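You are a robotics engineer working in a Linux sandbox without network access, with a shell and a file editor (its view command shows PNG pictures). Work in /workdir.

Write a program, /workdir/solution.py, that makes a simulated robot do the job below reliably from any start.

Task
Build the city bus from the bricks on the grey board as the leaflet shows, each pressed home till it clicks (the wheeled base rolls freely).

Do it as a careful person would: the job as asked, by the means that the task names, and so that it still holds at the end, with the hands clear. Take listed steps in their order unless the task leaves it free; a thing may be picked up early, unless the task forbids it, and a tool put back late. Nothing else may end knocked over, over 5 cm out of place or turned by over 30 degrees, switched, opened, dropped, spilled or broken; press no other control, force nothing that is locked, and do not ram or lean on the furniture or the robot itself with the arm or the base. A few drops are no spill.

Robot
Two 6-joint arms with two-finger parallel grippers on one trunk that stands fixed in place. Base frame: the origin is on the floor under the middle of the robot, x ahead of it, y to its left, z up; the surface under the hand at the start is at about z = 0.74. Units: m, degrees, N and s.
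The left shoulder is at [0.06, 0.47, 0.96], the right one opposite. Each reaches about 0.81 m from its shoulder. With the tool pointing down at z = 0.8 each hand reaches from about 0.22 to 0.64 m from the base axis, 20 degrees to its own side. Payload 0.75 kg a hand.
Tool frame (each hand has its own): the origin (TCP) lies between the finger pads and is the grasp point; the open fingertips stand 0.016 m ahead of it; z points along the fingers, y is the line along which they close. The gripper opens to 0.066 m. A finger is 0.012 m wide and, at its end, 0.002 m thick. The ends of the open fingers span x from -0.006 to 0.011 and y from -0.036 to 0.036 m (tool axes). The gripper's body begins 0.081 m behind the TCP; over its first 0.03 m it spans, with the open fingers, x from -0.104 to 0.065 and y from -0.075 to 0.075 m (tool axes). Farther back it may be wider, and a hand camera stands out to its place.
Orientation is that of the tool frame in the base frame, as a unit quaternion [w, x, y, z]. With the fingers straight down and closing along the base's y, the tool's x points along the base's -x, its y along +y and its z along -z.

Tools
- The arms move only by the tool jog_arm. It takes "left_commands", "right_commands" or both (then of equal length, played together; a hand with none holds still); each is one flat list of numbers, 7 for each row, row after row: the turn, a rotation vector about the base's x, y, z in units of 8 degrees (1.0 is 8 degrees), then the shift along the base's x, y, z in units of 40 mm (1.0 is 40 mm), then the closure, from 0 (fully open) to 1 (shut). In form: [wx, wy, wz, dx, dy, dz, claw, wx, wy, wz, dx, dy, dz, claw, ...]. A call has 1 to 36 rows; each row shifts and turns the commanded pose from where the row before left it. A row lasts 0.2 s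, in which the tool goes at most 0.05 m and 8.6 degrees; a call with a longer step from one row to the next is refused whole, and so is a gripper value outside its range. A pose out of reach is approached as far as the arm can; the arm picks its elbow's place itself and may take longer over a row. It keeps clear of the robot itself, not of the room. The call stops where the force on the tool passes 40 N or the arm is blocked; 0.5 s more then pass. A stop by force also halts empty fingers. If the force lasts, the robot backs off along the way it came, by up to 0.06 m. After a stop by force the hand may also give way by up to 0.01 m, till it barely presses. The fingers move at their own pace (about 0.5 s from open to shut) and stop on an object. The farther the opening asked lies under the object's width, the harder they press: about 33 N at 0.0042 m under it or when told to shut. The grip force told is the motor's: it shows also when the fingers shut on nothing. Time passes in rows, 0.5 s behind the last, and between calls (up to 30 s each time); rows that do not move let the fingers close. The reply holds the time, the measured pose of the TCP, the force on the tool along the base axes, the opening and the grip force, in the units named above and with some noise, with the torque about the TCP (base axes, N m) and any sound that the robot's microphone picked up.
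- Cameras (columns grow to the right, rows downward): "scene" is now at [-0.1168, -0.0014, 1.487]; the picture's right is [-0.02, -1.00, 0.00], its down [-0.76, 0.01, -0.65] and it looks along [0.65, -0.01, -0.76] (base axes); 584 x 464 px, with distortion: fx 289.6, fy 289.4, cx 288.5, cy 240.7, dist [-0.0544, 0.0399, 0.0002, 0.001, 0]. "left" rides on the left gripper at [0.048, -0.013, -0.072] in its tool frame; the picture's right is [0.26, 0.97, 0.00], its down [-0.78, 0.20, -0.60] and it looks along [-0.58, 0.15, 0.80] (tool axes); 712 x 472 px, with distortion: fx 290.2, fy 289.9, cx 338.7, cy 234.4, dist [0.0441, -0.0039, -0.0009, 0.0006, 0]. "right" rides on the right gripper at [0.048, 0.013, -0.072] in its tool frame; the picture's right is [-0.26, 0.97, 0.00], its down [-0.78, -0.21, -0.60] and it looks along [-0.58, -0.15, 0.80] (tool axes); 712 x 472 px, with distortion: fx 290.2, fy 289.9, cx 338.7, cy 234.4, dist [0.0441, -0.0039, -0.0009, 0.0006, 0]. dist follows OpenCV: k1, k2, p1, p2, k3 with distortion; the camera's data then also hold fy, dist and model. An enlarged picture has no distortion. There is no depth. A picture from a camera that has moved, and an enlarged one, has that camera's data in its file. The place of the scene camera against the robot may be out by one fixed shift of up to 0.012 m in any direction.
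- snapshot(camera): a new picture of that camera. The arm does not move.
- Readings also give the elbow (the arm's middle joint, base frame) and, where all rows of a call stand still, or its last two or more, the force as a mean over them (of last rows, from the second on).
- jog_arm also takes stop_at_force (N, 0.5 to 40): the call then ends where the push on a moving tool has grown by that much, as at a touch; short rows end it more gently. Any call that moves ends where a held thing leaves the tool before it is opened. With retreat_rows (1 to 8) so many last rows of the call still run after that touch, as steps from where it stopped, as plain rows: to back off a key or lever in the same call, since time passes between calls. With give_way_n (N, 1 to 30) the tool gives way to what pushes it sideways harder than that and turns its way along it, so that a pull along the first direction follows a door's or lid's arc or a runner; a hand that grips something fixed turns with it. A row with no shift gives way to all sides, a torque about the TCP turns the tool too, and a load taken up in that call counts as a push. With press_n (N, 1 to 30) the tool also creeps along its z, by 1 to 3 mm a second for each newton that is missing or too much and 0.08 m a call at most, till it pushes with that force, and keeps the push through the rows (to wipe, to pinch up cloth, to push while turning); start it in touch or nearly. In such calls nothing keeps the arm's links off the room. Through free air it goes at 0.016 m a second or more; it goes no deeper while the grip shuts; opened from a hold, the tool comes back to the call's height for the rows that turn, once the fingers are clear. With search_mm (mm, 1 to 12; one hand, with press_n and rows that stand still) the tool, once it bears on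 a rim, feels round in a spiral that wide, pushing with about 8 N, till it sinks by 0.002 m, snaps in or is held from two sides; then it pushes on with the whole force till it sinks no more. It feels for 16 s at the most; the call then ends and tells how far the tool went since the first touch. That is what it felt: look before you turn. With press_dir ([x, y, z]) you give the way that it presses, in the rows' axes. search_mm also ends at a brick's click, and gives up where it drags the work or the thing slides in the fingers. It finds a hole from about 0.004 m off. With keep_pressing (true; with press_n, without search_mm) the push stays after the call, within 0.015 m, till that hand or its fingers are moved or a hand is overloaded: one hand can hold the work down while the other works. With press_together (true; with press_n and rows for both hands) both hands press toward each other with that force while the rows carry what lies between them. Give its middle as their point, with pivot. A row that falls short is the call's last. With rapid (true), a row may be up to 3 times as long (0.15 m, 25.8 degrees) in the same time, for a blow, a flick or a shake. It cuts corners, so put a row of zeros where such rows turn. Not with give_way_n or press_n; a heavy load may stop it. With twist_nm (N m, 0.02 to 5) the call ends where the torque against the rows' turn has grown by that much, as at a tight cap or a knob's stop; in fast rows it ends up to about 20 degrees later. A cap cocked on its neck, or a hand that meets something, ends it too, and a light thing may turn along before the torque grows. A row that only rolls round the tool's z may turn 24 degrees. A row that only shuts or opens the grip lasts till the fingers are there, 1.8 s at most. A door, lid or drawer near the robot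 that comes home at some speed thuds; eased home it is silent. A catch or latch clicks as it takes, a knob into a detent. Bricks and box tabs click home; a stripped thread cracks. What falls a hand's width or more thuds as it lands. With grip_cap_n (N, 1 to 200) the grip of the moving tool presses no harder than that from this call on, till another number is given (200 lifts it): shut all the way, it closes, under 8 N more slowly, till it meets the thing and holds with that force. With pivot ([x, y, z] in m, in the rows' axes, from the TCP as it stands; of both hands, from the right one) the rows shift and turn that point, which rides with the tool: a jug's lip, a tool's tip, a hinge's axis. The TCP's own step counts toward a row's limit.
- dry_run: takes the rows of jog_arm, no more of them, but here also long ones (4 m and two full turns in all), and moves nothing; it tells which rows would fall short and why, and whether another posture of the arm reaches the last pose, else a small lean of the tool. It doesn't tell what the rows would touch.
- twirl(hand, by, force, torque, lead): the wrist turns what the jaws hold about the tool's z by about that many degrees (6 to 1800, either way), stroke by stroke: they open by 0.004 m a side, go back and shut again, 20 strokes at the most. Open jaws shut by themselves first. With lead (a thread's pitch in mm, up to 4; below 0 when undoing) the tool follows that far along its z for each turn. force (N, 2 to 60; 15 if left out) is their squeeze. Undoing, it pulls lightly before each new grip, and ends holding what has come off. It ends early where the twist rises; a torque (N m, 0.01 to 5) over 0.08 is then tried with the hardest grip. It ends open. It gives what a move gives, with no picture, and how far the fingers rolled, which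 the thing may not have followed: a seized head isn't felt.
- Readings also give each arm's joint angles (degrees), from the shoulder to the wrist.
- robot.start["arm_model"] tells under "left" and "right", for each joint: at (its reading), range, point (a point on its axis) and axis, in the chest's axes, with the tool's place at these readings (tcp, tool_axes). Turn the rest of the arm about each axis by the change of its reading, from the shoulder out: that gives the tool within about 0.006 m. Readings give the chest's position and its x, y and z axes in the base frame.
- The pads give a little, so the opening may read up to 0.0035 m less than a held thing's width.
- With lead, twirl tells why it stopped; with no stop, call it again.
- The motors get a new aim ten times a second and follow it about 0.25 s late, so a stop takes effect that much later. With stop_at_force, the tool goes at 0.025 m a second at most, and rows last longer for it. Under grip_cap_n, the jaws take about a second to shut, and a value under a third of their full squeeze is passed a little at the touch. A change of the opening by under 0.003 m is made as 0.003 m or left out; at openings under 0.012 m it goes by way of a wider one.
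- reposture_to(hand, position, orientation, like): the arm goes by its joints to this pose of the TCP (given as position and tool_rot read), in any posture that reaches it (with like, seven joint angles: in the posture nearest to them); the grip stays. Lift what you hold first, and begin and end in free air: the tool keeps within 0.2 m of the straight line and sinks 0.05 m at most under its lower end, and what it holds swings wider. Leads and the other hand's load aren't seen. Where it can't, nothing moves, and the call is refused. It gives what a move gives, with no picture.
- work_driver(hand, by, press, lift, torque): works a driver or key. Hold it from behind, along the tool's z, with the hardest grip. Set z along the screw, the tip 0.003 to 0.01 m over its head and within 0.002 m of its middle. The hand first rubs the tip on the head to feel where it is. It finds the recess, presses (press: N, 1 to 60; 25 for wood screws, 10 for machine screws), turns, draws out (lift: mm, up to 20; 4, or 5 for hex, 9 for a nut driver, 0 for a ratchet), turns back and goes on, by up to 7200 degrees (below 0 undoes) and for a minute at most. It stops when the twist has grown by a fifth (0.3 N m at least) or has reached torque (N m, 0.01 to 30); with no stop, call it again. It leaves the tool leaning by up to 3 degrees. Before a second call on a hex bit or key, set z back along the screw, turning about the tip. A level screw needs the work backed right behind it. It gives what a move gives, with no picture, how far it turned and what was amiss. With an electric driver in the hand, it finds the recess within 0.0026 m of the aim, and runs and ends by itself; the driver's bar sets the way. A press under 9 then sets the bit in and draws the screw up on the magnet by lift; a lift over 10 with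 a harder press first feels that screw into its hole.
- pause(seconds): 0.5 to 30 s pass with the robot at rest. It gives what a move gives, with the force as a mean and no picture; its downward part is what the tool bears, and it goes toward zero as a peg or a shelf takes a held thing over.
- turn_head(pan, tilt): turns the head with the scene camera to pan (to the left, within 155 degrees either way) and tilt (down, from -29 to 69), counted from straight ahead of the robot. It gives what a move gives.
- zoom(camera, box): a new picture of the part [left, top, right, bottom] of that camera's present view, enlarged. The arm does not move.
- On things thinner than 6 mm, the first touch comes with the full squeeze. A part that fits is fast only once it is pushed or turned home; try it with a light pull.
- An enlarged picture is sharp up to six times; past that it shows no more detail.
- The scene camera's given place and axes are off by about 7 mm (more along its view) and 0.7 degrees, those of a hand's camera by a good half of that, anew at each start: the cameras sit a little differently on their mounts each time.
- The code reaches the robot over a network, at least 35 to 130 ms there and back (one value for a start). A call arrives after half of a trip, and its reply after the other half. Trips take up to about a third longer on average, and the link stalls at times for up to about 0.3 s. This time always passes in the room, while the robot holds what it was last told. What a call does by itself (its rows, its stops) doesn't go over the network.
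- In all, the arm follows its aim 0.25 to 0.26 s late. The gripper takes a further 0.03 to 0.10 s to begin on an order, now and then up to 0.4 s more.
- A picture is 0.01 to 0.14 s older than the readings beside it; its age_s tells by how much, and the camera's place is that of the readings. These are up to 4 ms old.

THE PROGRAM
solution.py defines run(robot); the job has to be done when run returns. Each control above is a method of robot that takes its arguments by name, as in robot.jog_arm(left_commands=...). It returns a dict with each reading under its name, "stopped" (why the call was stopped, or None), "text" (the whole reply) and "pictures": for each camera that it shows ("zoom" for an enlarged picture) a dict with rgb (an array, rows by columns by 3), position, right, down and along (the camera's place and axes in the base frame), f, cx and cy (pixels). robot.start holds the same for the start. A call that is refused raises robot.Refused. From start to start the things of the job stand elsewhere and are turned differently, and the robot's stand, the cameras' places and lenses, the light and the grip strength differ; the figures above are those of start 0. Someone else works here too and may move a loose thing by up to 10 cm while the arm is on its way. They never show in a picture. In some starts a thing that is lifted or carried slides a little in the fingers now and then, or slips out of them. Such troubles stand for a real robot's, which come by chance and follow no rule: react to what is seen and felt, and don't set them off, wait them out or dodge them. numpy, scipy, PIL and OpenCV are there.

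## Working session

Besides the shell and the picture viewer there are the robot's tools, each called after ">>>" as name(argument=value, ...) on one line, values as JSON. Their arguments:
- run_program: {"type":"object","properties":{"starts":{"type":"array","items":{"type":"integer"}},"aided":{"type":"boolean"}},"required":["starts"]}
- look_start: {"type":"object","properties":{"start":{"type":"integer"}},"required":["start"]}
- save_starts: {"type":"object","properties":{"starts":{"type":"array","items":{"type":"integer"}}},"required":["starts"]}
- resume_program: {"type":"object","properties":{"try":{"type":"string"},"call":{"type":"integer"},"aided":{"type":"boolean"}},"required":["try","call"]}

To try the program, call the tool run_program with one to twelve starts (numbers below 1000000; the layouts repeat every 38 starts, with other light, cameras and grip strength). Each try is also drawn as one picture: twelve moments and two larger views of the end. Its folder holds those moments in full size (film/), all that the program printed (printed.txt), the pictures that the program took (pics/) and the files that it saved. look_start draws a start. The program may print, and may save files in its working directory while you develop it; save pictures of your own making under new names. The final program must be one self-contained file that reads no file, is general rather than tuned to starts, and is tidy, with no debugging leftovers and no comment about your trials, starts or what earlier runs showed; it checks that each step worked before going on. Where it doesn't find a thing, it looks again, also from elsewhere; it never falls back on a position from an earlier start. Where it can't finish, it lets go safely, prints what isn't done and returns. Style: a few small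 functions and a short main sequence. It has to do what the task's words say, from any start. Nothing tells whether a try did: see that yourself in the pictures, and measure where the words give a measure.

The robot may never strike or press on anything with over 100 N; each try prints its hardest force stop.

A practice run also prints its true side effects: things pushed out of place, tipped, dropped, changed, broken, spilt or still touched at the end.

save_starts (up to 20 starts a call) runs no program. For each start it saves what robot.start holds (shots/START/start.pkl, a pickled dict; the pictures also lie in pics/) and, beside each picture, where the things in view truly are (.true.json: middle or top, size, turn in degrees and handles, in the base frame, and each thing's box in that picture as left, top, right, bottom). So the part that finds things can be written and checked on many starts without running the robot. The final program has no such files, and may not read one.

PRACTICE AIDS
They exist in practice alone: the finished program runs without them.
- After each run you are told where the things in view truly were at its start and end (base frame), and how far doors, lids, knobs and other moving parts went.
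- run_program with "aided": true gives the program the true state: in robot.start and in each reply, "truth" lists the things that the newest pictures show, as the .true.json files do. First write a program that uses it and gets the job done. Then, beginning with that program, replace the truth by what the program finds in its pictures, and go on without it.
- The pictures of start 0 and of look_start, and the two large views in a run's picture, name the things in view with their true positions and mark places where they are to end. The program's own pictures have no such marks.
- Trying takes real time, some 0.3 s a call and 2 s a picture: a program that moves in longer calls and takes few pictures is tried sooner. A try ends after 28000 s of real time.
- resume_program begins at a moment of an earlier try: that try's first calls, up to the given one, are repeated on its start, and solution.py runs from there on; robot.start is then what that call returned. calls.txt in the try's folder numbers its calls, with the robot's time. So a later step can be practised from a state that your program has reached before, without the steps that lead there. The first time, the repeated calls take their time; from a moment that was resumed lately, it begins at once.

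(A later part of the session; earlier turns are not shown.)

>>> run_program(starts=[0])

```text
start 0: the program ran to its end; ended at 63 s after 82 calls; force stops 0; side effects: none; picture: runs/003_start0/film.png
truly, at the start (base frame, m): black wheeled base middle [0.511, -0.263, 0.764], turned -176.0 degrees; blue one-by-eight brick middle [0.361, -0.309, 0.758], turned 98.0 degrees; blue one-by-eight brick middle [0.304, 0.181, 0.758], turned -88.0 degrees; red two-by-four sloped brick middle [0.439, -0.16, 0.758], turned 71.0 degrees; yellow one-by-four window frame middle [0.285, -0.324, 0.767], turned 88.0 degrees; yellow one-by-four window frame middle [0.454, 0.139, 0.767], turned -155.0 degrees; white one-by-four window frame middle [0.387, 0.216, 0.767], turned -95.0 degrees; white one-by-four window frame middle [0.401, 0.338, 0.767], turned -59.0 degrees; red four-by-four building plate middle [0.558, 0.212, 0.751], turned 6.0 degrees; red four-by-four building plate middle [0.39, -0.466, 0.745], turned -99.0 degrees; yellow one-by-two brick middle [0.574, 0.278, 0.758], turned 110.0 degrees; toy wheel middle [0.443, -0.228, 0.76], turned to 0.0 degrees (shut 0.0, open 360.0); toy wheel middle [0.449, -0.308, 0.76], turned to 0.0 degrees (shut 0.0, open 360.0); toy wheel middle [0.573, -0.218, 0.76], turned to 0.0 degrees (shut 0.0, open 360.0); building board middle [0.435, -0.02, 0.743], turned -90.0 degrees; toy wheel middle [0.579, -0.298, 0.76], turned to 0.0 degrees (shut 0.0, open 360.0)
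truly, at the end (base frame, m): black wheeled base middle [0.511, -0.263, 0.764], turned -176.0 degrees; blue one-by-eight brick middle [0.361, -0.309, 0.758], turned 98.0 degrees; blue one-by-eight brick middle [0.304, 0.181, 0.758], turned -88.0 degrees; red two-by-four sloped brick middle [0.439, -0.16, 0.758], turned 71.0 degrees; yellow one-by-four window frame middle [0.285, -0.324, 0.767], turned 88.0 degrees; yellow one-by-four window frame middle [0.454, 0.139, 0.767], turned -155.0 degrees; white one-by-four window frame middle [0.387, 0.216, 0.767], turned -95.0 degrees; white one-by-four window frame middle [0.401, 0.338, 0.767], turned -59.0 degrees; red four-by-four building plate middle [0.558, 0.212, 0.751], turned 6.0 degrees; red four-by-four building plate middle [0.39, -0.466, 0.745], turned -99.0 degrees; yellow one-by-two brick middle [0.574, 0.278, 0.758], turned 110.0 degrees; toy wheel middle [0.443, -0.228, 0.76], turned to 0.0 degrees (shut 0.0, open 360.0); toy wheel middle [0.449, -0.308, 0.76], turned to 0.0 degrees (shut 0.0, open 360.0); toy wheel middle [0.573, -0.218, 0.76], turned to 0.0 degrees (shut 0.0, open 360.0); toy wheel middle [0.579, -0.298, 0.76], turned to 0.0 degrees (shut 0.0, open 360.0); building board middle [0.435, -0.02, 0.743], turned -90.0 degrees
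truly, parts that move: toy wheel turns from 0 (shut) to 360 (open) degrees: 0 at the start, 0 to 0 on the way, 0 at the end; toy wheel turns from 0 (shut) to 360 (open) degrees: 0 at the start, 0 to 0 on the way, 0 at the end; toy wheel turns from 0 (shut) to 360 (open) degrees: 0 at the start, 0 to 0 on the way, 0 at the end; toy wheel turns from 0 (shut) to 360 (open) degrees: 0 at the start, 0 to 0 on the way, 0 at the end
 1.95  0.23] [5.4, 2.0, -2.6] 0.066 [25.6, 35.2, 0.0, 81.2, -0.1, 65.8, 25.4] None [] 0.67
ax2 -1 t 52.2 [ 0.496  -0.2614  0.8383] [-0.92  1.72  0.23] [6.6, 2.6, -1.4] 0.066 [25.6, 35.1, 0.0, 81.2, -0.1, 65.6, 25.4] None [] 0.45
ax2 -1 t 53.0 [ 0.4965 -0.2612  0.8384] [-0.8   1.49  0.23] [8.7, 4.4, -1.7] 0.066 [25.6, 35.1, 0.0, 81.2, -0.1, 65.4, 25.4] None [] 0.45
ax2 -1 t 53.8 [ 0.4966 -0.2611  0.8385] [-0.8   1.49  0.23] [7.0, 3.1, -1.2] 0.066 [25.6, 35.1, 0.0, 81.2, -0.1, 65.4, 25.4] None [] 0.45
ax2 -1 t 54.6 [ 0.497  -0.261   0.8385] [-0.69  1.38  0.23] [6.6, 4.2, 0.3] 0.066 [25.6, 35.1, 0.0, 81.3, -0.1, 65.2, 25.4] None [] 0.46
ax2 -1 t 55.4 [ 0.4974 -0.261   0.8378] [-0.69  1.26  0.23] [7.8, 3.5, 0.3] 0.066 [25.6, 35.1, 0.0, 81.4, -0.1, 65.0, 25.4] None [] 0.45
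ax2 -1 t 56.2 [ 0.4978 -0.2608  0.8378] [-0.57  1.15  0.23] [6.6, 4.9, 0.2] 0.066 [25.6, 35.1, 0.0, 81.4, -0.1, 64.9, 25.4] None [] 0.45
claw t 57.2 [ 0.4984 -0.261   0.8371] [-0.69  0.8   0.23] [6.8, 3.7, 1.0] 0.05 [25.6, 35.1, 0.0, 81.5, -0.3, 64.5, 25.4] None [] 0.82
claw t 58.4 [ 0.4974 -0.2603  0.8368] [-0.34  1.03  0.34] [7.6, 3.5, -0.2] 0.0328 [25.6, 35.1, 0.0, 81.6, 0.1, 64.5, 25.2] None [] 0.56
claw t 59.5 [ 0.4972 -0.2604  0.8368] [-0.46  1.15  0.34] [-2.4, -1.3, -0.4] 0.0168 [25.6, 35.1, 0.0, 81.6, 0.1, 64.5, 25.2] None [] 0.55
claw t 60.6 [ 0.4978 -0.2608  0.8365] [-0.46  0.92  0.34] [8.7, 4.9, -0.7] 0.0 [25.6, 35.1, 0.0, 81.7, -0.1, 64.3, 25.2] None [] 0.57
claw t 62.1 [ 0.4972 -0.2611  0.8365] [-0.57  1.03  0.34] [3.4, 1.5, -0.7] 0.066 [25.6, 35.1, 0.0, 81.7, -0.1, 64.4, 25.2] None [] 0.64
right hand would fall short: row 1, 2 (row 1: joint 2 at its end (1 is at the shoulder); short by 0.08 m and 0.0 degrees; no clear posture reaches the last pose from here)
t: 63.4
left_position: [0.3124, 0.1656, 1.0704]
left_tool_rot: [-0.006, 0.002, 1.0, 0.004]
left_wrist_force: [-0.4, -1.0, 0.0]
left_moment: [0.05, -0.01, 0.01]
left_width: 0.066
left_finger_force: 0.1
left_joint angles: [50.2, 7.7, 0.0, 78.3, 0.2, 94.8, 50.1]
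left_elbow: [0.1231, 0.394, 1.249]
right_position: [0.4972, -0.2611, 0.8366]
right_tool_rot: [-0.009, -0.003, 1.0, -0.005]
right_wrist_force: [-2.8, -1.1, -0.6]
right_moment: [0.13, -0.23, 0.01]
right_width: 0.066
right_finger_force: 0.1
right_joint angles: [25.6, 35.0, 0.0, 81.7, -0.1, 64.4, 25.2]
right_elbow: [0.2589, -0.3752, 1.1709]
chest position: [-0.0001, -0.0, 0.9601]
chest axes: [[1.0, 0.0, 0.0], [0.0, 1.0, 0.0], [0.0, 0.0, 1.0]]
head pan, tilt: [0.0, 52.0] []
```

```bash
cd /workdir; d=$(ls -d runs/* | tail -1); echo $d; cat $d/printed.txt; ls $d/pics
```

```text
runs/003_start0
zero t 1.0 [ 0.3685 -0.1957  1.0101] [-0.57  0.46  0.23] [4.9, 3.9, 3.5] 0.066 [41.6, 11.3, 0.0, 84.9, 0.0, 84.5, 41.4] None [] 0.59
t: 1.0
left_position: [0.3121, 0.1651, 1.0703]
left_tool_rot: [-0.005, 0.002, 1.0, 0.004]
left_wrist_force: [0.9, -1.6, 0.3]
left_mean force: [0.44, -1.1, 0.38]
left_moment: [0.05, -0.03, 0.0]
left_width: 0.066
left_finger_force: 0.0
left_joint angles: [50.4, 7.7, 0.0, 78.3, 0.2, 94.8, 50.1]
left_elbow: [0.123, 0.393, 1.249]
right_position: [0.3685, -0.1957, 1.0101]
right_tool_rot: [-0.004, -0.002, 1.0, -0.005]
right_wrist_force: [4.9, 3.9, 3.5]
right_mean force: [4.2, 3.82, 3.05]
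right_moment: [-0.22, 0.18, -0.01]
right_width: 0.066
right_finger_force: 0.1
right_joint angles: [41.6, 11.3, 0.0, 84.9, 0.0, 84.5, 41.4]
right_elbow: [0.1479, -0.3921, 1.242]
right joints allow a turn about the tool's z of: [130.0, -210.0]
chest position: [-0.0001, -0.0, 0.9601]
chest axes: [[1.0, 0.0, 0.0], [0.0, 1.0, 0.0], [0.0, 0.0, 1.0]]
head pan, tilt: [-0.9, 49.8]
zero t 2.0 [ 0.3685 -0.1958  1.01  ] [-0.57  0.46  0.23] [4.6, 4.0, 2.8] 0.066 [41.6, 11.3, 0.0, 85.0, 0.0, 84.5, 41.4] None [] 0.55
zero t 3.0 [ 0.3684 -0.1958  1.0099] [-0.57  0.46  0.23] [4.2, 3.1, 2.3] 0.066 [41.6, 11.3, 0.0, 85.0, 0.0, 84.5, 41.4] None [] 0.59
go t 5.2 [ 0.4942 -0.262   0.8423] [-0.69  1.15  0.  ] [-9.7, -5.0, 1.6] 0.066 [25.6, 34.1, 0.0, 82.2, -0.1, 65.1, 25.6] None [] 1.27
zero t 6.3 [ 0.4949 -0.2617  0.842 ] [-0.57  1.03  0.11] [-9.6, -4.2, 2.8] 0.066 [25.6, 34.2, 0.0, 82.0, -0.1, 65.1, 25.5] None [] 0.94
zero t 7.3 [ 0.4951 -0.2616  0.842 ] [-0.57  1.03  0.11] [-9.6, -5.4, 2.0] 0.066 [25.6, 34.2, 0.0, 82.0, -0.1, 65.0, 25.5] None [] 0.68
taken 0.8115036487579346
2.03 times; it has an f, cx and cy of its own 0.6193032264709473
1.03 times; it has an f, cx and cy of its own 0.5494377613067627
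ax0 1 t 8.4 [ 0.4966 -0.2611  0.8417] [-0.57  1.03  0.23] [-10.7, -5.4, 0.5] 0.066 [25.6, 34.5, 0.0, 81.7, -0.1, 65.0, 25.4] None [] 0.47
ax0 1 t 9.2 [ 0.4981 -0.2603  0.8405] [-0.46  1.03  0.23] [-11.2, -5.9, 1.1] 0.066 [25.6, 34.8, 0.0, 81.3, -0.1, 65.0, 25.4] None [] 0.46
ax0 1 t 10.0 [ 0.4987 -0.2604  0.8407] [-0.46  0.92  0.23] [-12.0, -4.7, 0.7] 0.066 [25.6, 34.9, 0.0, 81.2, -0.1, 65.1, 25.4] None [] 0.51
ax0 1 t 10.8 [ 0.4991 -0.2608  0.8398] [-0.46  1.03  0.23] [-12.1, -5.6, 1.0] 0.066 [25.5, 35.0, 0.0, 81.0, -0.1, 65.1, 25.3] None [] 0.54
ax0 1 t 11.7 [ 0.5001 -0.2606  0.8398] [-0.46  0.92  0.23] [-11.3, -4.4, 1.1] 0.066 [25.5, 35.1, 0.0, 80.9, -0.1, 65.1, 25.3] None [] 0.77
ax0 1 t 12.5 [ 0.5025 -0.2607  0.8401] [-0.46  0.8   0.23] [-11.1, -5.2, 0.7] 0.066 [25.4, 35.4, 0.0, 80.2, -0.1, 65.3, 25.2] None [] 0.55
ax0 1 t 13.3 [ 0.5036 -0.2604  0.8405] [-0.46  0.8   0.23] [-11.7, -5.0, 0.0] 0.066 [25.3, 35.6, 0.0, 79.9, -0.1, 65.5, 25.1] None [] 0.49
ax0 1 t 14.1 [ 0.5043 -0.2602  0.8394] [-0.46  0.8   0.23] [-11.5, -4.9, 0.6] 0.066 [25.3, 35.8, 0.0, 79.6, -0.1, 65.5, 25.1] None [] 0.46
ax0 1 t 14.9 [ 0.5051 -0.2602  0.8398] [-0.46  0.8   0.23] [-12.8, -4.8, 1.2] 0.066 [25.3, 36.0, 0.0, 79.3, -0.1, 65.7, 25.1] None [] 0.45
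ax0 1 t 15.7 [ 0.5061 -0.2599  0.8401] [-0.46  0.8   0.23] [-12.9, -4.9, 0.8] 0.066 [25.2, 36.1, 0.0, 79.0, -0.1, 65.8, 25.0] None [] 0.46
ax0 -1 t 16.5 [ 0.5062 -0.2599  0.8401] [-0.46  0.8   0.23] [-5.7, -2.6, 1.2] 0.066 [25.2, 36.1, 0.0, 79.0, -0.1, 65.8, 25.0] None [] 0.47
ax0 -1 t 17.3 [ 0.5062 -0.26    0.84  ] [-0.46  0.8   0.23] [-5.5, -2.1, 0.9] 0.066 [25.2, 36.2, 0.0, 79.0, -0.1, 65.8, 25.0] None [] 0.67
ax0 -1 t 18.1 [ 0.5054 -0.2604  0.8389] [-0.57  1.03  0.23] [6.7, 3.6, 0.6] 0.066 [25.2, 36.2, 0.0, 79.2, -0.1, 65.8, 25.0] None [] 0.46
ax0 -1 t 18.9 [ 0.5041 -0.2609  0.8374] [-0.57  1.15  0.23] [7.1, 3.4, 0.7] 0.066 [25.2, 36.1, 0.0, 79.5, -0.1, 65.6, 25.0] None [] 0.46
ax0 -1 t 19.8 [ 0.5032 -0.2613  0.8363] [-0.69  1.26  0.23] [8.5, 4.1, 0.4] 0.066 [25.2, 36.1, 0.0, 79.7, -0.1, 65.6, 25.0] None [] 0.46
ax0 -1 t 20.6 [ 0.5017 -0.262   0.8348] [-0.8   1.49  0.23] [10.4, 4.6, -1.3] 0.066 [25.2, 36.1, 0.0, 80.1, -0.1, 65.5, 25.0] None [] 0.53
ax0 -1 t 21.4 [ 0.5004 -0.2625  0.8332] [-0.8   1.6   0.23] [11.4, 4.2, -1.8] 0.066 [25.2, 36.1, 0.0, 80.5, -0.1, 65.2, 25.0] None [] 0.55
ax0 -1 t 22.2 [ 0.4996 -0.2626  0.8329] [-0.92  1.72  0.23] [11.5, 4.5, -2.8] 0.066 [25.3, 36.1, 0.0, 80.6, -0.1, 65.2, 25.1] None [] 0.54
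ax0 -1 t 23.0 [ 0.4983 -0.2632  0.8315] [-1.03  1.95  0.23] [14.1, 6.1, -3.2] 0.066 [25.3, 36.1, 0.0, 80.9, -0.1, 65.2, 25.1] None [] 0.75
ax0 -1 t 23.8 [ 0.498  -0.2633  0.8313] [-1.03  1.95  0.23] [13.8, 5.8, -4.2] 0.066 [25.3, 36.0, 0.0, 81.0, -0.1, 65.1, 25.1] None [] 0.44
ax1 1 t 24.6 [ 0.4976 -0.2625  0.8315] [-1.03  1.95  0.23] [13.0, 5.3, -3.1] 0.066 [25.4, 36.0, 0.0, 81.0, -0.1, 65.1, 25.2] None [] 0.45
ax1 1 t 25.4 [ 0.497  -0.2612  0.8316] [-1.03  1.95  0.23] [10.9, 6.1, -2.7] 0.066 [25.6, 36.0, 0.0, 81.1, -0.1, 65.1, 25.4] None [] 0.46
ax1 1 t 26.2 [ 0.4965 -0.2607  0.8318] [-1.03  1.95  0.23] [11.5, 5.1, -3.0] 0.066 [25.6, 36.0, 0.0, 81.1, -0.1, 65.1, 25.4] None [] 0.47
ax1 1 t 27.1 [ 0.4964 -0.2599  0.832 ] [-1.03  1.83  0.23] [3.6, 2.1, -2.1] 0.066 [25.8, 36.0, 0.0, 81.1, -0.1, 65.1, 25.6] None [] 0.54
ax1 1 t 27.9 [ 0.4955 -0.2582  0.8321] [-1.03  1.83  0.23] [2.8, 0.5, -2.9] 0.066 [26.0, 36.0, 0.0, 81.1, -0.1, 65.1, 25.7] None [] 0.56
ax1 1 t 28.7 [ 0.4956 -0.2581  0.8323] [-1.03  1.83  0.23] [-1.3, -1.9, -4.1] 0.066 [26.0, 35.9, 0.0, 81.0, -0.1, 65.1, 25.7] None [] 0.81
ax1 1 t 29.5 [ 0.4961 -0.257   0.8328] [-0.92  1.72  0.23] [-3.6, -2.7, -4.7] 0.066 [26.1, 35.9, 0.0, 80.9, -0.1, 65.1, 25.8] None [] 0.56
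ax1 1 t 30.3 [ 0.4954 -0.2558  0.8327] [-0.92  1.72  0.23] [-2.5, -0.9, -2.1] 0.066 [26.2, 35.9, 0.0, 80.9, -0.1, 65.1, 26.0] None [] 0.51
ax1 1 t 31.1 [ 0.4963 -0.2546  0.8342] [-0.8   1.49  0.23] [-4.8, -2.6, -3.0] 0.066 [26.3, 35.9, 0.0, 80.6, -0.1, 65.2, 26.1] None [] 0.48
ax1 1 t 31.9 [ 0.4962 -0.2539  0.8344] [-0.8   1.49  0.23] [-5.5, -3.5, -2.5] 0.066 [26.4, 35.9, 0.0, 80.6, -0.1, 65.2, 26.1] None [] 0.51
ax1 -1 t 32.7 [ 0.4961 -0.2535  0.8345] [-0.8   1.49  0.23] [-3.6, -1.1, -2.1] 0.066 [26.4, 35.9, 0.0, 80.6, -0.1, 65.2, 26.2] None [] 0.48
ax1 -1 t 33.5 [ 0.4962 -0.2535  0.8346] [-0.8   1.38  0.23] [-0.2, -0.3, -1.5] 0.066 [26.4, 35.9, 0.0, 80.6, -0.1, 65.2, 26.2] None [] 0.47
ax1 -1 t 34.4 [ 0.4962 -0.2535  0.8347] [-0.8   1.38  0.23] [6.2, 3.5, -2.0] 0.066 [26.4, 35.9, 0.0, 80.6, -0.1, 65.2, 26.2] None [] 0.72
ax1 -1 t 35.2 [ 0.4965 -0.2542  0.8347] [-0.8   1.38  0.23] [8.6, 5.2, -1.3] 0.066 [26.3, 35.9, 0.0, 80.6, -0.1, 65.2, 26.1] None [] 0.47
ax1 -1 t 36.0 [ 0.497  -0.2551  0.8347] [-0.8   1.38  0.23] [8.4, 4.9, -1.4] 0.066 [26.2, 35.9, 0.0, 80.6, -0.1, 65.2, 26.0] None [] 0.46
ax1 -1 t 36.8 [ 0.4959 -0.256   0.8336] [-0.8   1.6   0.23] [11.3, 6.3, -0.9] 0.066 [26.2, 35.9, 0.0, 80.9, -0.1, 65.1, 25.9] None [] 0.44
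ax1 -1 t 37.6 [ 0.4966 -0.2574  0.8335] [-0.8   1.6   0.23] [7.3, 3.4, -1.8] 0.066 [26.0, 35.9, 0.0, 80.9, -0.1, 65.1, 25.8] None [] 0.44
ax1 -1 t 38.4 [ 0.4968 -0.2585  0.8333] [-0.8   1.6   0.23] [10.9, 6.7, -1.1] 0.066 [25.9, 35.8, 0.0, 81.0, -0.1, 65.0, 25.7] None [] 0.44
ax1 -1 t 39.2 [ 0.497  -0.2596  0.8329] [-0.92  1.6   0.23] [10.8, 6.3, -1.7] 0.066 [25.7, 35.8, 0.0, 81.1, -0.1, 64.9, 25.6] None [] 0.46
ax1 -1 t 40.0 [ 0.496  -0.2606  0.8317] [-0.92  1.72  0.23] [10.7, 5.4, -2.5] 0.066 [25.7, 35.8, 0.0, 81.5, -0.1, 64.7, 25.5] None [] 0.67
ax2 1 t 40.8 [ 0.4962 -0.261   0.8318] [-0.92  1.72  0.23] [7.8, 5.0, -3.6] 0.066 [25.6, 35.8, 0.0, 81.5, -0.1, 64.7, 25.4] None [] 0.42
ax2 1 t 41.6 [ 0.4962 -0.2611  0.8319] [-0.92  1.72  0.23] [7.5, 4.2, -5.0] 0.066 [25.6, 35.8, 0.0, 81.5, -0.1, 64.7, 25.4] None [] 0.44
ax2 1 t 42.5 [ 0.4957 -0.2615  0.8319] [-1.03  1.83  0.23] [3.8, 2.1, -6.3] 0.066 [25.6, 35.7, 0.0, 81.5, -0.1, 65.0, 25.4] None [] 0.44
ax2 1 t 43.3 [ 0.495  -0.2615  0.8323] [-1.15  2.06  0.23] [-0.3, -0.3, -6.2] 0.066 [25.6, 35.7, 0.0, 81.4, -0.1, 65.3, 25.4] None [] 0.44
ax2 1 t 44.1 [ 0.4951 -0.2614  0.8325] [-1.15  2.06  0.23] [3.1, 2.4, -5.7] 0.066 [25.6, 35.7, 0.0, 81.4, -0.1, 65.3, 25.4] None [] 0.44
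ax2 1 t 44.9 [ 0.4948 -0.2616  0.8328] [-1.15  2.18  0.23] [3.5, 1.9, -6.2] 0.066 [25.6, 35.7, 0.0, 81.4, -0.1, 65.4, 25.4] None [] 0.44
ax2 1 t 45.7 [ 0.4945 -0.262   0.8342] [-1.15  2.06  0.23] [3.5, 1.8, -6.1] 0.066 [25.6, 35.5, 0.0, 81.4, -0.1, 65.5, 25.4] None [] 0.68
ax2 1 t 46.5 [ 0.4945 -0.262   0.8346] [-1.15  2.06  0.11] [2.9, 1.5, -7.2] 0.066 [25.6, 35.5, 0.0, 81.4, -0.1, 65.6, 25.4] None [] 0.44
ax2 1 t 47.3 [ 0.4942 -0.2619  0.836 ] [-1.15  2.18  0.11] [2.0, 1.9, -6.7] 0.066 [25.6, 35.4, 0.0, 81.3, -0.1, 65.8, 25.4] None [] 0.44
ax2 1 t 48.1 [ 0.4945 -0.2619  0.8369] [-1.15  2.18  0.11] [3.1, 1.6, -6.8] 0.066 [25.6, 35.2, 0.0, 81.3, -0.1, 65.9, 25.4] None [] 0.44
ax2 -1 t 48.9 [ 0.4946 -0.2619  0.8372] [-1.15  2.06  0.11] [4.2, 3.0, -6.1] 0.066 [25.6, 35.2, 0.0, 81.3, -0.1, 65.9, 25.4] None [] 0.44
ax2 -1 t 49.7 [ 0.495  -0.2618  0.8378] [-1.15  2.06  0.11] [-1.0, 0.6, -4.8] 0.066 [25.6, 35.2, 0.0, 81.2, -0.1, 65.9, 25.4] None [] 0.45
ax2 -1 t 50.5 [ 0.4951 -0.2618  0.838 ] [-1.03  1.95  0.23] [5.5, 2.8, -3.1] 0.066 [25.6, 35.2, 0.0, 81.2, -0.1, 65.9, 25.4] None [] 0.45
ax2 -1 t 51.4 [ 0.4955 -0.2616  0.8382] [-1.03  1.95  0.23] [5.4, 2.0, -2.6] 0.066 [25.6, 35.2, 0.0, 81.2, -0.1, 65.8, 25.4] None [] 0.67
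ax2 -1 t 52.2 [ 0.496  -0.2614  0.8383] [-0.92  1.72  0.23] [6.6, 2.6, -1.4] 0.066 [25.6, 35.1, 0.0, 81.2, -0.1, 65.6, 25.4] None [] 0.45
ax2 -1 t 53.0 [ 0.4965 -0.2612  0.8384] [-0.8   1.49  0.23] [8.7, 4.4, -1.7] 0.066 [25.6, 35.1, 0.0, 81.2, -0.1, 65.4, 25.4] None [] 0.45
ax2 -1 t 53.8 [ 0.4966 -0.2611  0.8385] [-0.8   1.49  0.23] [7.0, 3.1, -1.2] 0.066 [25.6, 35.1, 0.0, 81.2, -0.1, 65.4, 25.4] None [] 0.45
ax2 -1 t 54.6 [ 0.497  -0.261   0.8385] [-0.69  1.38  0.23] [6.6, 4.2, 0.3] 0.066 [25.6, 35.1, 0.0, 81.3, -0.1, 65.2, 25.4] None [] 0.46
ax2 -1 t 55.4 [ 0.4974 -0.261   0.8378] [-0.69  1.26  0.23] [7.8, 3.5, 0.3] 0.066 [25.6, 35.1, 0.0, 81.4, -0.1, 65.0, 25.4] None [] 0.45
ax2 -1 t 56.2 [ 0.4978 -0.2608  0.8378] [-0.57  1.15  0.23] [6.6, 4.9, 0.2] 0.066 [25.6, 35.1, 0.0, 81.4, -0.1, 64.9, 25.4] None [] 0.45
claw t 57.2 [ 0.4984 -0.261   0.8371] [-0.69  0.8   0.23] [6.8, 3.7, 1.0] 0.05 [25.6, 35.1, 0.0, 81.5, -0.3, 64.5, 25.4] None [] 0.82
claw t 58.4 [ 0.4974 -0.2603  0.8368] [-0.34  1.03  0.34] [7.6, 3.5, -0.2] 0.0328 [25.6, 35.1, 0.0, 81.6, 0.1, 64.5, 25.2] None [] 0.56
claw t 59.5 [ 0.4972 -0.2604  0.8368] [-0.46  1.15  0.34] [-2.4, -1.3, -0.4] 0.0168 [25.6, 35.1, 0.0, 81.6, 0.1, 64.5, 25.2] None [] 0.55
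claw t 60.6 [ 0.4978 -0.2608  0.8365] [-0.46  0.92  0.34] [8.7, 4.9, -0.7] 0.0 [25.6, 35.1, 0.0, 81.7, -0.1, 64.3, 25.2] None [] 0.57
claw t 62.1 [ 0.4972 -0.2611  0.8365] [-0.57  1.03  0.34] [3.4, 1.5, -0.7] 0.066 [25.6, 35.1, 0.0, 81.7, -0.1, 64.4, 25.2] None [] 0.64
right hand would fall short: row 1, 2 (row 1: joint 2 at its end (1 is at the shoulder); short by 0.08 m and 0.0 degrees; no clear posture reaches the last pose from here)
t: 63.4
left_position: [0.3124, 0.1656, 1.0704]
left_tool_rot: [-0.006, 0.002, 1.0, 0.004]
left_wrist_force: [-0.4, -1.0, 0.0]
left_moment: [0.05, -0.01, 0.01]
left_width: 0.066
left_finger_force: 0.1
left_joint angles: [50.2, 7.7, 0.0, 78.3, 0.2, 94.8, 50.1]
left_elbow: [0.1231, 0.394, 1.249]
right_position: [0.4972, -0.2611, 0.8366]
right_tool_rot: [-0.009, -0.003, 1.0, -0.005]
right_wrist_force: [-2.8, -1.1, -0.6]
right_moment: [0.13, -0.23, 0.01]
right_width: 0.066
right_finger_force: 0.1
right_joint angles: [25.6, 35.0, 0.0, 81.7, -0.1, 64.4, 25.2]
right_elbow: [0.2589, -0.3752, 1.1709]
chest position: [-0.0001, -0.0, 0.9601]
chest axes: [[1.0, 0.0, 0.0], [0.0, 1.0, 0.0], [0.0, 0.0, 1.0]]
head pan, tilt: [0.0, 52.0] []
000_left.json
000_left.png
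000_right.json
000_right.png
000_scene.json
000_scene.png
008_right.json
008_right.png
009_zoom.json
009_zoom.png
010_zoom.json
010_zoom.png
081_right.json
081_right.png
083_right.json
083_right.png
085_right.json
085_right.png
087_right.json
087_right.png
088_zoom.json
088_zoom.png
091_zoom.json
091_zoom.png
```

```bash
cd /workdir; cat > mont.py <<'EOF'
import sys, cv2, numpy as np
out, cols, w = sys.argv[1], int(sys.argv[2]), int(sys.argv[3])
ims=[]
for f in sys.argv[4:]:
    im=cv2.imread(f); h=int(im.shape[0]*w/im.shape[1]); im=cv2.resize(im,(w,h),interpolation=cv2.INTER_AREA)
    cv2.putText(im,f.split('/')[-1][:-4],(3,14),0,0.45,(0,255,255),1); ims.append(im)
H=max(i.shape[0] for i in ims)
ims=[np.pad(i,((0,H-i.shape[0]),(0,0),(0,0))) for i in ims]
while len(ims)%cols: ims.append(np.zeros_like(ims[0]))
cv2.imwrite(out,np.vstack([np.hstack(ims[i:i+cols]) for i in range(0,len(ims),cols)]))
EOF
d=runs/003_start0/pics; python3 mont.py tmp/a.png 2 712 $d/008_right.png $d/009_zoom.png $d/085_right.png $d/087_right.png $d/088_zoom.png $d/091_zoom.png; cat $d/009_zoom.json $d/008_right.json $d/010_zoom.json
```

```text
{"position": [0.4485, -0.2477, 0.9149], "right": [0.2538, 0.9671, -0.0142], "down": [0.7864, -0.1977, 0.5852], "along": [0.5632, -0.1597, -0.8108], "f": 590.5, "cx": 322.6, "cy": 349.3, "age_s": 0.093}{"position": [0.4485, -0.2477, 0.9149], "right": [0.2538, 0.9671, -0.0142], "down": [0.7864, -0.1977, 0.5852], "along": [0.5632, -0.1597, -0.8108], "f": 290.2, "cx": 338.7, "cy": 234.4, "fy": 289.9, "dist": [0.0441, -0.0039, -0.0009, 0.0006, 0], "model": "radial", "age_s": 0.083}{"position": [0.4485, -0.2477, 0.9149], "right": [0.2538, 0.9671, -0.0141], "down": [0.7864, -0.1977, 0.5852], "along": [0.5633, -0.1597, -0.8108], "f": 299.2, "cx": 348.0, "cy": 235.2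, "age_s": 0.103}
```

View /workdir/tmp/a.png

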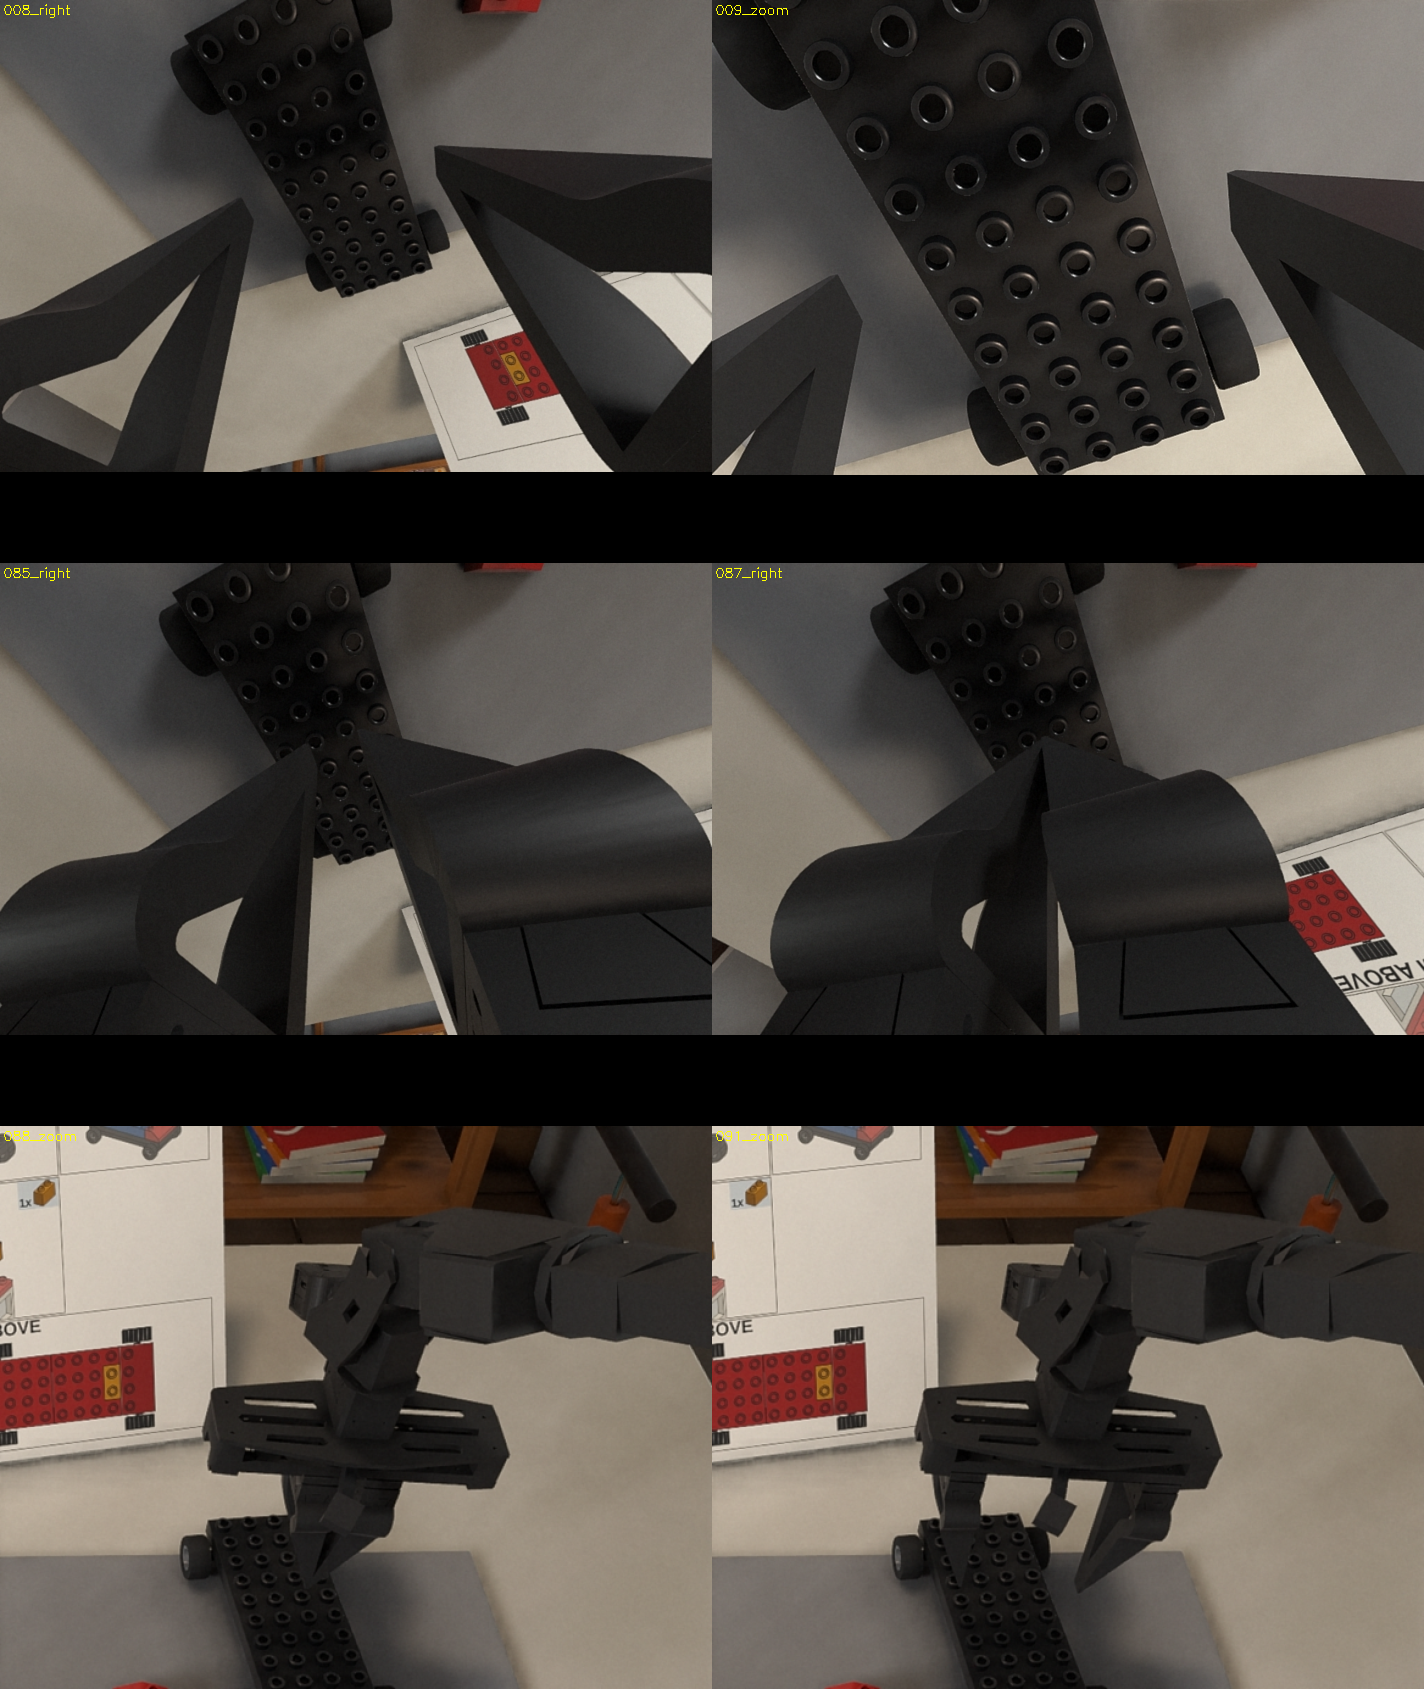

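```bash
cd /workdir; cat > exp/base.py <<'EOF'
import numpy as np, time, pickle, cv2
from scipy.spatial.transform import Rotation as Rot
np.set_printoptions(precision=4, suppress=True, linewidth=200)
def frame(p=(0,0,0), rv=(0,0,0)):
    T=np.eye(4); T[:3,:3]=Rot.from_rotvec(rv,degrees=True).as_matrix(); T[:3,3]=p; return T
def rotvec(R): return Rot.from_matrix(R[:3,:3]).as_rotvec(degrees=True)
DOWN=np.diag([-1.,1,-1,1])
def down(p,yaw=0): return frame(p,(0,0,yaw))@DOWN
def pose(r,h):
    q=r[h+'_tool_rot']; T=frame(r[h+'_position']); T[:3,:3]=Rot.from_quat([q[1],q[2],q[3],q[0]]).as_matrix(); return T
LOG=[]
class A:
    def __init__(s,robot,h):
        s.robot,s.h=robot,h; s.r=robot.start; s.cmd=pose(s.r,h); s.claw=0
    def rows(s,T,step=0.04,n=1):
        d=T[:3,3]-s.cmd[:3,3]; w=rotvec(T@s.cmd.T*1) if False else rotvec(T[:3,:3]@s.cmd[:3,:3].T)
        n=int(max(n,np.ceil(np.linalg.norm(d)/step),np.ceil(np.linalg.norm(w)/8)))
        s.cmd=T.copy()
        return [[*(w/8/n),*(d/0.04/n),s.claw]]*n
    def go(s,*Ts,step=0.04,hold=1,**kw):
        rows=sum([s.rows(T,step) for T in Ts],[])+[[0]*6+[s.claw]]*hold
        for i in range(0,len(rows),36):
            s.r=s.robot.jog_arm(**{s.h+'_commands':[float(v) for row in rows[i:i+36] for v in row]},**kw)
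        LOG.append(dict(kind='move',h=s.h,cmd=s.cmd.copy(),r={k:v for k,v in s.r.items() if k!='pictures'}))
        if s.r['stopped']: print('STOP',s.r['stopped'])
        return s.r
    def pic(s,tag,box=None,cam=None):
        cam=cam or s.h
        r=s.robot.zoom(camera=cam,box=box) if box else s.robot.snapshot(camera=cam)
        p=dict(list(r['pictures'].values())[0])
        LOG.append(dict(kind='pic',h=s.h,cam=cam,tag=tag,box=box,pic=p,truth=r.get('truth'),cmd=s.cmd.copy(),r={k:v for k,v in s.r.items() if k!='pictures'}))
        return p
def save(): pickle.dump(LOG,open('log.pkl','wb'))
EOF
cat > exp/e2.py <<'EOF'
def run(robot):
    L,R=A(robot,'left'),A(robot,'right')
    LOG.append(dict(kind='start',r=dict(robot.start)))
    try:
        for t in robot.start['truth']:
            if t['name'] in('toy wheel','building board'): continue
            a=L if t['centre'][1]>0 else R
            yaw=(t['yaw']+90)%180-90
            x,y,_=t['centre']; top=t['foot_top_z'][1]
            a.go(down((x,y,top+0.10),yaw)); a.pic(t['name']+' hi',[0,0,712,472])
            a.go(down((x,y,top+0.035),yaw)); a.pic(t['name']+' lo',[0,0,712,472]); a.pic(t['name']+' zoom',[200,90,480,276])
            a.go(down((x,y,0.9),yaw))
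        L.go(down((0.36,0.13,0.95),0))
        R.go(down((0.36,-0.20,0.95),0))
        L.go(down((0.33,0.05,0.93),0))
        R.go(frame((0.33,-0.10,0.93),(55,0,0))@down((0,0,0),90))
        R.pic('side',[150,0,560,272]); L.pic('other')
        L.go(down((0.33,0.05,0.93),-90))
        R.pic('front',[150,0,560,272]); R.pic('frontw')
        L.claw=0.75; L.go(); R.pic('front2',[150,0,560,272])
    finally: save()
EOF
cat exp/base.py exp/e2.py > solution.py; python3 -c "
import pickle
for s in range(20):
    d=pickle.load(open(f'shots/{s}/start.pkl','rb'))
    import numpy as np, sys
    sys.path.insert(0,'exp')
    from base import *
    o=[]
    for h in ('left','right'):
        p=d['pictures'][h]; T=pose(d,h)
        o+= [(T[:3,:3].T@(p['position']-T[:3,3])).round(4),(T[:3,:3].T@p['along']).round(2),p['f'],p['rgb'].shape[:2]]
    print(s,*o,d['pictures']['scene']['f'],d['pictures']['scene']['rgb'].shape[:2])
"
```

```text
0 [ 0.0481 -0.013  -0.0729] [-0.58  0.15  0.8 ] 290.2 (472, 712) [ 0.048   0.013  -0.0724] [-0.58 -0.15  0.8 ] 290.2 (472, 712) 289.6 (464, 584)
1 [ 0.0487 -0.0126 -0.0732] [-0.58  0.15  0.8 ] 290.2 (472, 712) [ 0.049   0.0126 -0.0717] [-0.58 -0.15  0.8 ] 290.2 (472, 712) 249.6 (464, 584)
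2 [ 0.0485 -0.0135 -0.0733] [-0.58  0.15  0.8 ] 290.2 (472, 712) [ 0.0479  0.0122 -0.0718] [-0.58 -0.15  0.8 ] 290.2 (472, 712) 234.3 (464, 584)
3 [ 0.0484 -0.0131 -0.0731] [-0.57  0.15  0.8 ] 290.2 (472, 712) [ 0.0482  0.0125 -0.0722] [-0.57 -0.15  0.8 ] 290.2 (472, 712) 315.6 (464, 584)
4 [ 0.0482 -0.0132 -0.0731] [-0.58  0.15  0.8 ] 290.2 (472, 712) [ 0.048   0.0125 -0.072 ] [-0.58 -0.16  0.8 ] 290.2 (472, 712) 266.3 (464, 584)
5 [ 0.0483 -0.0127 -0.073 ] [-0.57  0.15  0.8 ] 290.2 (472, 712) [ 0.0486  0.0131 -0.072 ] [-0.58 -0.15  0.8 ] 290.2 (472, 712) 257.3 (464, 584)
6 [ 0.0481 -0.0129 -0.073 ] [-0.58  0.15  0.8 ] 290.2 (472, 712) [ 0.0481  0.013  -0.0717] [-0.58 -0.15  0.8 ] 290.2 (472, 712) 240.6 (464, 584)
7 [ 0.0488 -0.0132 -0.0726] [-0.58  0.15  0.8 ] 290.2 (472, 712) [ 0.0486  0.0122 -0.0721] [-0.58 -0.15  0.8 ] 290.2 (472, 712) 254.6 (464, 584)
8 [ 0.0481 -0.0131 -0.0734] [-0.58  0.15  0.8 ] 290.2 (472, 712) [ 0.0477  0.0127 -0.0719] [-0.58 -0.15  0.8 ] 290.2 (472, 712) 243.2 (464, 584)
9 [ 0.0478 -0.0135 -0.0732] [-0.58  0.15  0.8 ] 290.2 (472, 712) [ 0.0479  0.0124 -0.0718] [-0.58 -0.15  0.8 ] 290.2 (472, 712) 310.1 (464, 584)
10 [ 0.0482 -0.0124 -0.0731] [-0.58  0.15  0.8 ] 290.2 (472, 712) [ 0.0482  0.0135 -0.0722] [-0.58 -0.15  0.8 ] 290.2 (472, 712) 245.3 (464, 584)
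11 [ 0.0485 -0.013  -0.073 ] [-0.58  0.16  0.8 ] 290.2 (472, 712) [ 0.0484  0.0123 -0.072 ] [-0.58 -0.15  0.8 ] 290.2 (472, 712) 280.5 (464, 584)
12 [ 0.0479 -0.0129 -0.0728] [-0.58  0.15  0.8 ] 290.2 (472, 712) [ 0.0477  0.0131 -0.0722] [-0.58 -0.15  0.8 ] 290.2 (472, 712) 244.3 (464, 584)
13 [ 0.0479 -0.0125 -0.0731] [-0.57  0.15  0.8 ] 290.2 (472, 712) [ 0.0482  0.013  -0.0721] [-0.57 -0.15  0.8 ] 290.2 (472, 712) 246.7 (464, 584)
14 [ 0.0476 -0.0127 -0.0732] [-0.57  0.15  0.8 ] 290.2 (472, 712) [ 0.0478  0.0133 -0.0722] [-0.58 -0.15  0.8 ] 290.2 (472, 712) 302.9 (464, 584)
15 [ 0.0488 -0.0131 -0.0731] [-0.58  0.15  0.8 ] 290.2 (472, 712) [ 0.0481  0.0125 -0.0718] [-0.58 -0.15  0.8 ] 290.2 (472, 712) 250.8 (464, 584)
16 [ 0.049  -0.0134 -0.0731] [-0.58  0.16  0.8 ] 290.2 (472, 712) [ 0.0485  0.0124 -0.072 ] [-0.58 -0.15  0.8 ] 290.2 (472, 712) 271.7 (464, 584)
17 [ 0.0486 -0.0125 -0.073 ] [-0.58  0.15  0.8 ] 290.2 (472, 712) [ 0.0487  0.0129 -0.0721] [-0.58 -0.15  0.8 ] 290.2 (472, 712) 316.8 (464, 584)
18 [ 0.0486 -0.0127 -0.0731] [-0.58  0.15  0.8 ] 290.2 (472, 712) [ 0.0495  0.0133 -0.0714] [-0.58 -0.16  0.8 ] 290.2 (472, 712) 249.9 (464, 584)
19 [ 0.0485 -0.0129 -0.0734] [-0.58  0.15  0.8 ] 290.2 (472, 712) [ 0.0481  0.012  -0.0722] [-0.58 -0.15  0.8 ] 290.2 (472, 712) 276.4 (464, 584)
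```

>>> run_program(starts=[0], aided=true)

```text
start 0: the program ran to its end; ended at 80 s after 77 calls; force stops 0; side effects: none; picture: runs/004_start0/film.png
truly, at the start (base frame, m): black wheeled base middle [0.511, -0.263, 0.764], turned -176.0 degrees; blue one-by-eight brick middle [0.361, -0.309, 0.758], turned 98.0 degrees; blue one-by-eight brick middle [0.304, 0.181, 0.758], turned -88.0 degrees; red two-by-four sloped brick middle [0.439, -0.16, 0.758], turned 71.0 degrees; yellow one-by-four window frame middle [0.285, -0.324, 0.767], turned 88.0 degrees; yellow one-by-four window frame middle [0.454, 0.139, 0.767], turned -155.0 degrees; white one-by-four window frame middle [0.387, 0.216, 0.767], turned -95.0 degrees; white one-by-four window frame middle [0.401, 0.338, 0.767], turned -59.0 degrees; red four-by-four building plate middle [0.558, 0.212, 0.751], turned 6.0 degrees; red four-by-four building plate middle [0.39, -0.466, 0.745], turned -99.0 degrees; yellow one-by-two brick middle [0.574, 0.278, 0.758], turned 110.0 degrees; toy wheel middle [0.443, -0.228, 0.76], turned to 0.0 degrees (shut 0.0, open 360.0); toy wheel middle [0.449, -0.308, 0.76], turned to 0.0 degrees (shut 0.0, open 360.0); toy wheel middle [0.573, -0.218, 0.76], turned to 0.0 degrees (shut 0.0, open 360.0); building board middle [0.435, -0.02, 0.743], turned -90.0 degrees; toy wheel middle [0.579, -0.298, 0.76], turned to 0.0 degrees (shut 0.0, open 360.0)
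truly, at the end (base frame, m): black wheeled base middle [0.511, -0.263, 0.764], turned -176.0 degrees; blue one-by-eight brick middle [0.361, -0.309, 0.758], turned 98.0 degrees; blue one-by-eight brick middle [0.304, 0.181, 0.758], turned -88.0 degrees; red two-by-four sloped brick middle [0.439, -0.16, 0.758], turned 71.0 degrees; yellow one-by-four window frame middle [0.285, -0.324, 0.767], turned 88.0 degrees; yellow one-by-four window frame middle [0.454, 0.139, 0.767], turned -155.0 degrees; white one-by-four window frame middle [0.387, 0.216, 0.767], turned -95.0 degrees; white one-by-four window frame middle [0.401, 0.338, 0.767], turned -59.0 degrees; red four-by-four building plate middle [0.558, 0.212, 0.751], turned 6.0 degrees; red four-by-four building plate middle [0.39, -0.466, 0.745], turned -99.0 degrees; yellow one-by-two brick middle [0.574, 0.278, 0.758], turned 110.0 degrees; building board middle [0.435, -0.02, 0.743], turned -90.0 degrees; toy wheel middle [0.443, -0.228, 0.76], turned to 0.0 degrees (shut 0.0, open 360.0); toy wheel middle [0.449, -0.308, 0.76], turned to 0.0 degrees (shut 0.0, open 360.0); city bus leaflet middle [0.765, -0.039, 0.873], turned -81.0 degrees
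truly, parts that move: toy wheel turns from 0 (shut) to 360 (open) degrees: 0 at the start, 0 to 0 on the way, 0 at the end; toy wheel turns from 0 (shut) to 360 (open) degrees: 0 at the start, 0 to 0 on the way, 0 at the end; toy wheel turns from 0 (shut) to 360 (open) degrees: 0 at the start, 0 to 0 on the way, 0 at the end; toy wheel turns from 0 (shut) to 360 (open) degrees: 0 at the start, 0 to 0 on the way, 0 at the end
```

```bash
cd /workdir; ls -la runs/004_start0; df -h /workdir | tail -1; d=runs/004_start0/pics; f=($(ls $d/*.png | tail -n +4)); echo ${#f[@]}; python3 mont.py tmp/a.png 3 560 ${f[3]} ${f[4]} ${f[5]} ${f[9]} ${f[10]} ${f[11]} ${f[12]} ${f[13]} ${f[14]} ${f[21]} ${f[22]} ${f[23]} ${f[24]} ${f[25]} ${f[32]}; python3 mont.py tmp/b.png 2 712 ${f[@]:33:5}
```

```text
total 42000
drwxr-xr-x 4 agent agent     4096 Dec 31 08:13 .
drwxr-xr-x 5 agent agent     4096 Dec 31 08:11 ..
-rw-r--r-- 1 agent agent     1260 Jan  1  1970 calls.txt
drwxr-xr-x 2 agent agent     4096 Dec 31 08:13 film
-rw-r--r-- 1 agent agent  1280335 Jan  1  1970 film.png
-rw-r--r-- 1 agent agent 41698444 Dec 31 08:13 log.pkl
drwxr-xr-x 2 agent agent     4096 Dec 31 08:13 pics
-rw-r--r-- 1 agent agent        0 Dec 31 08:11 printed.txt
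-rw-r--r-- 1 agent agent     2851 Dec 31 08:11 solution.py
/dev/vda        252G  1.5G   80G   2% /
38
```

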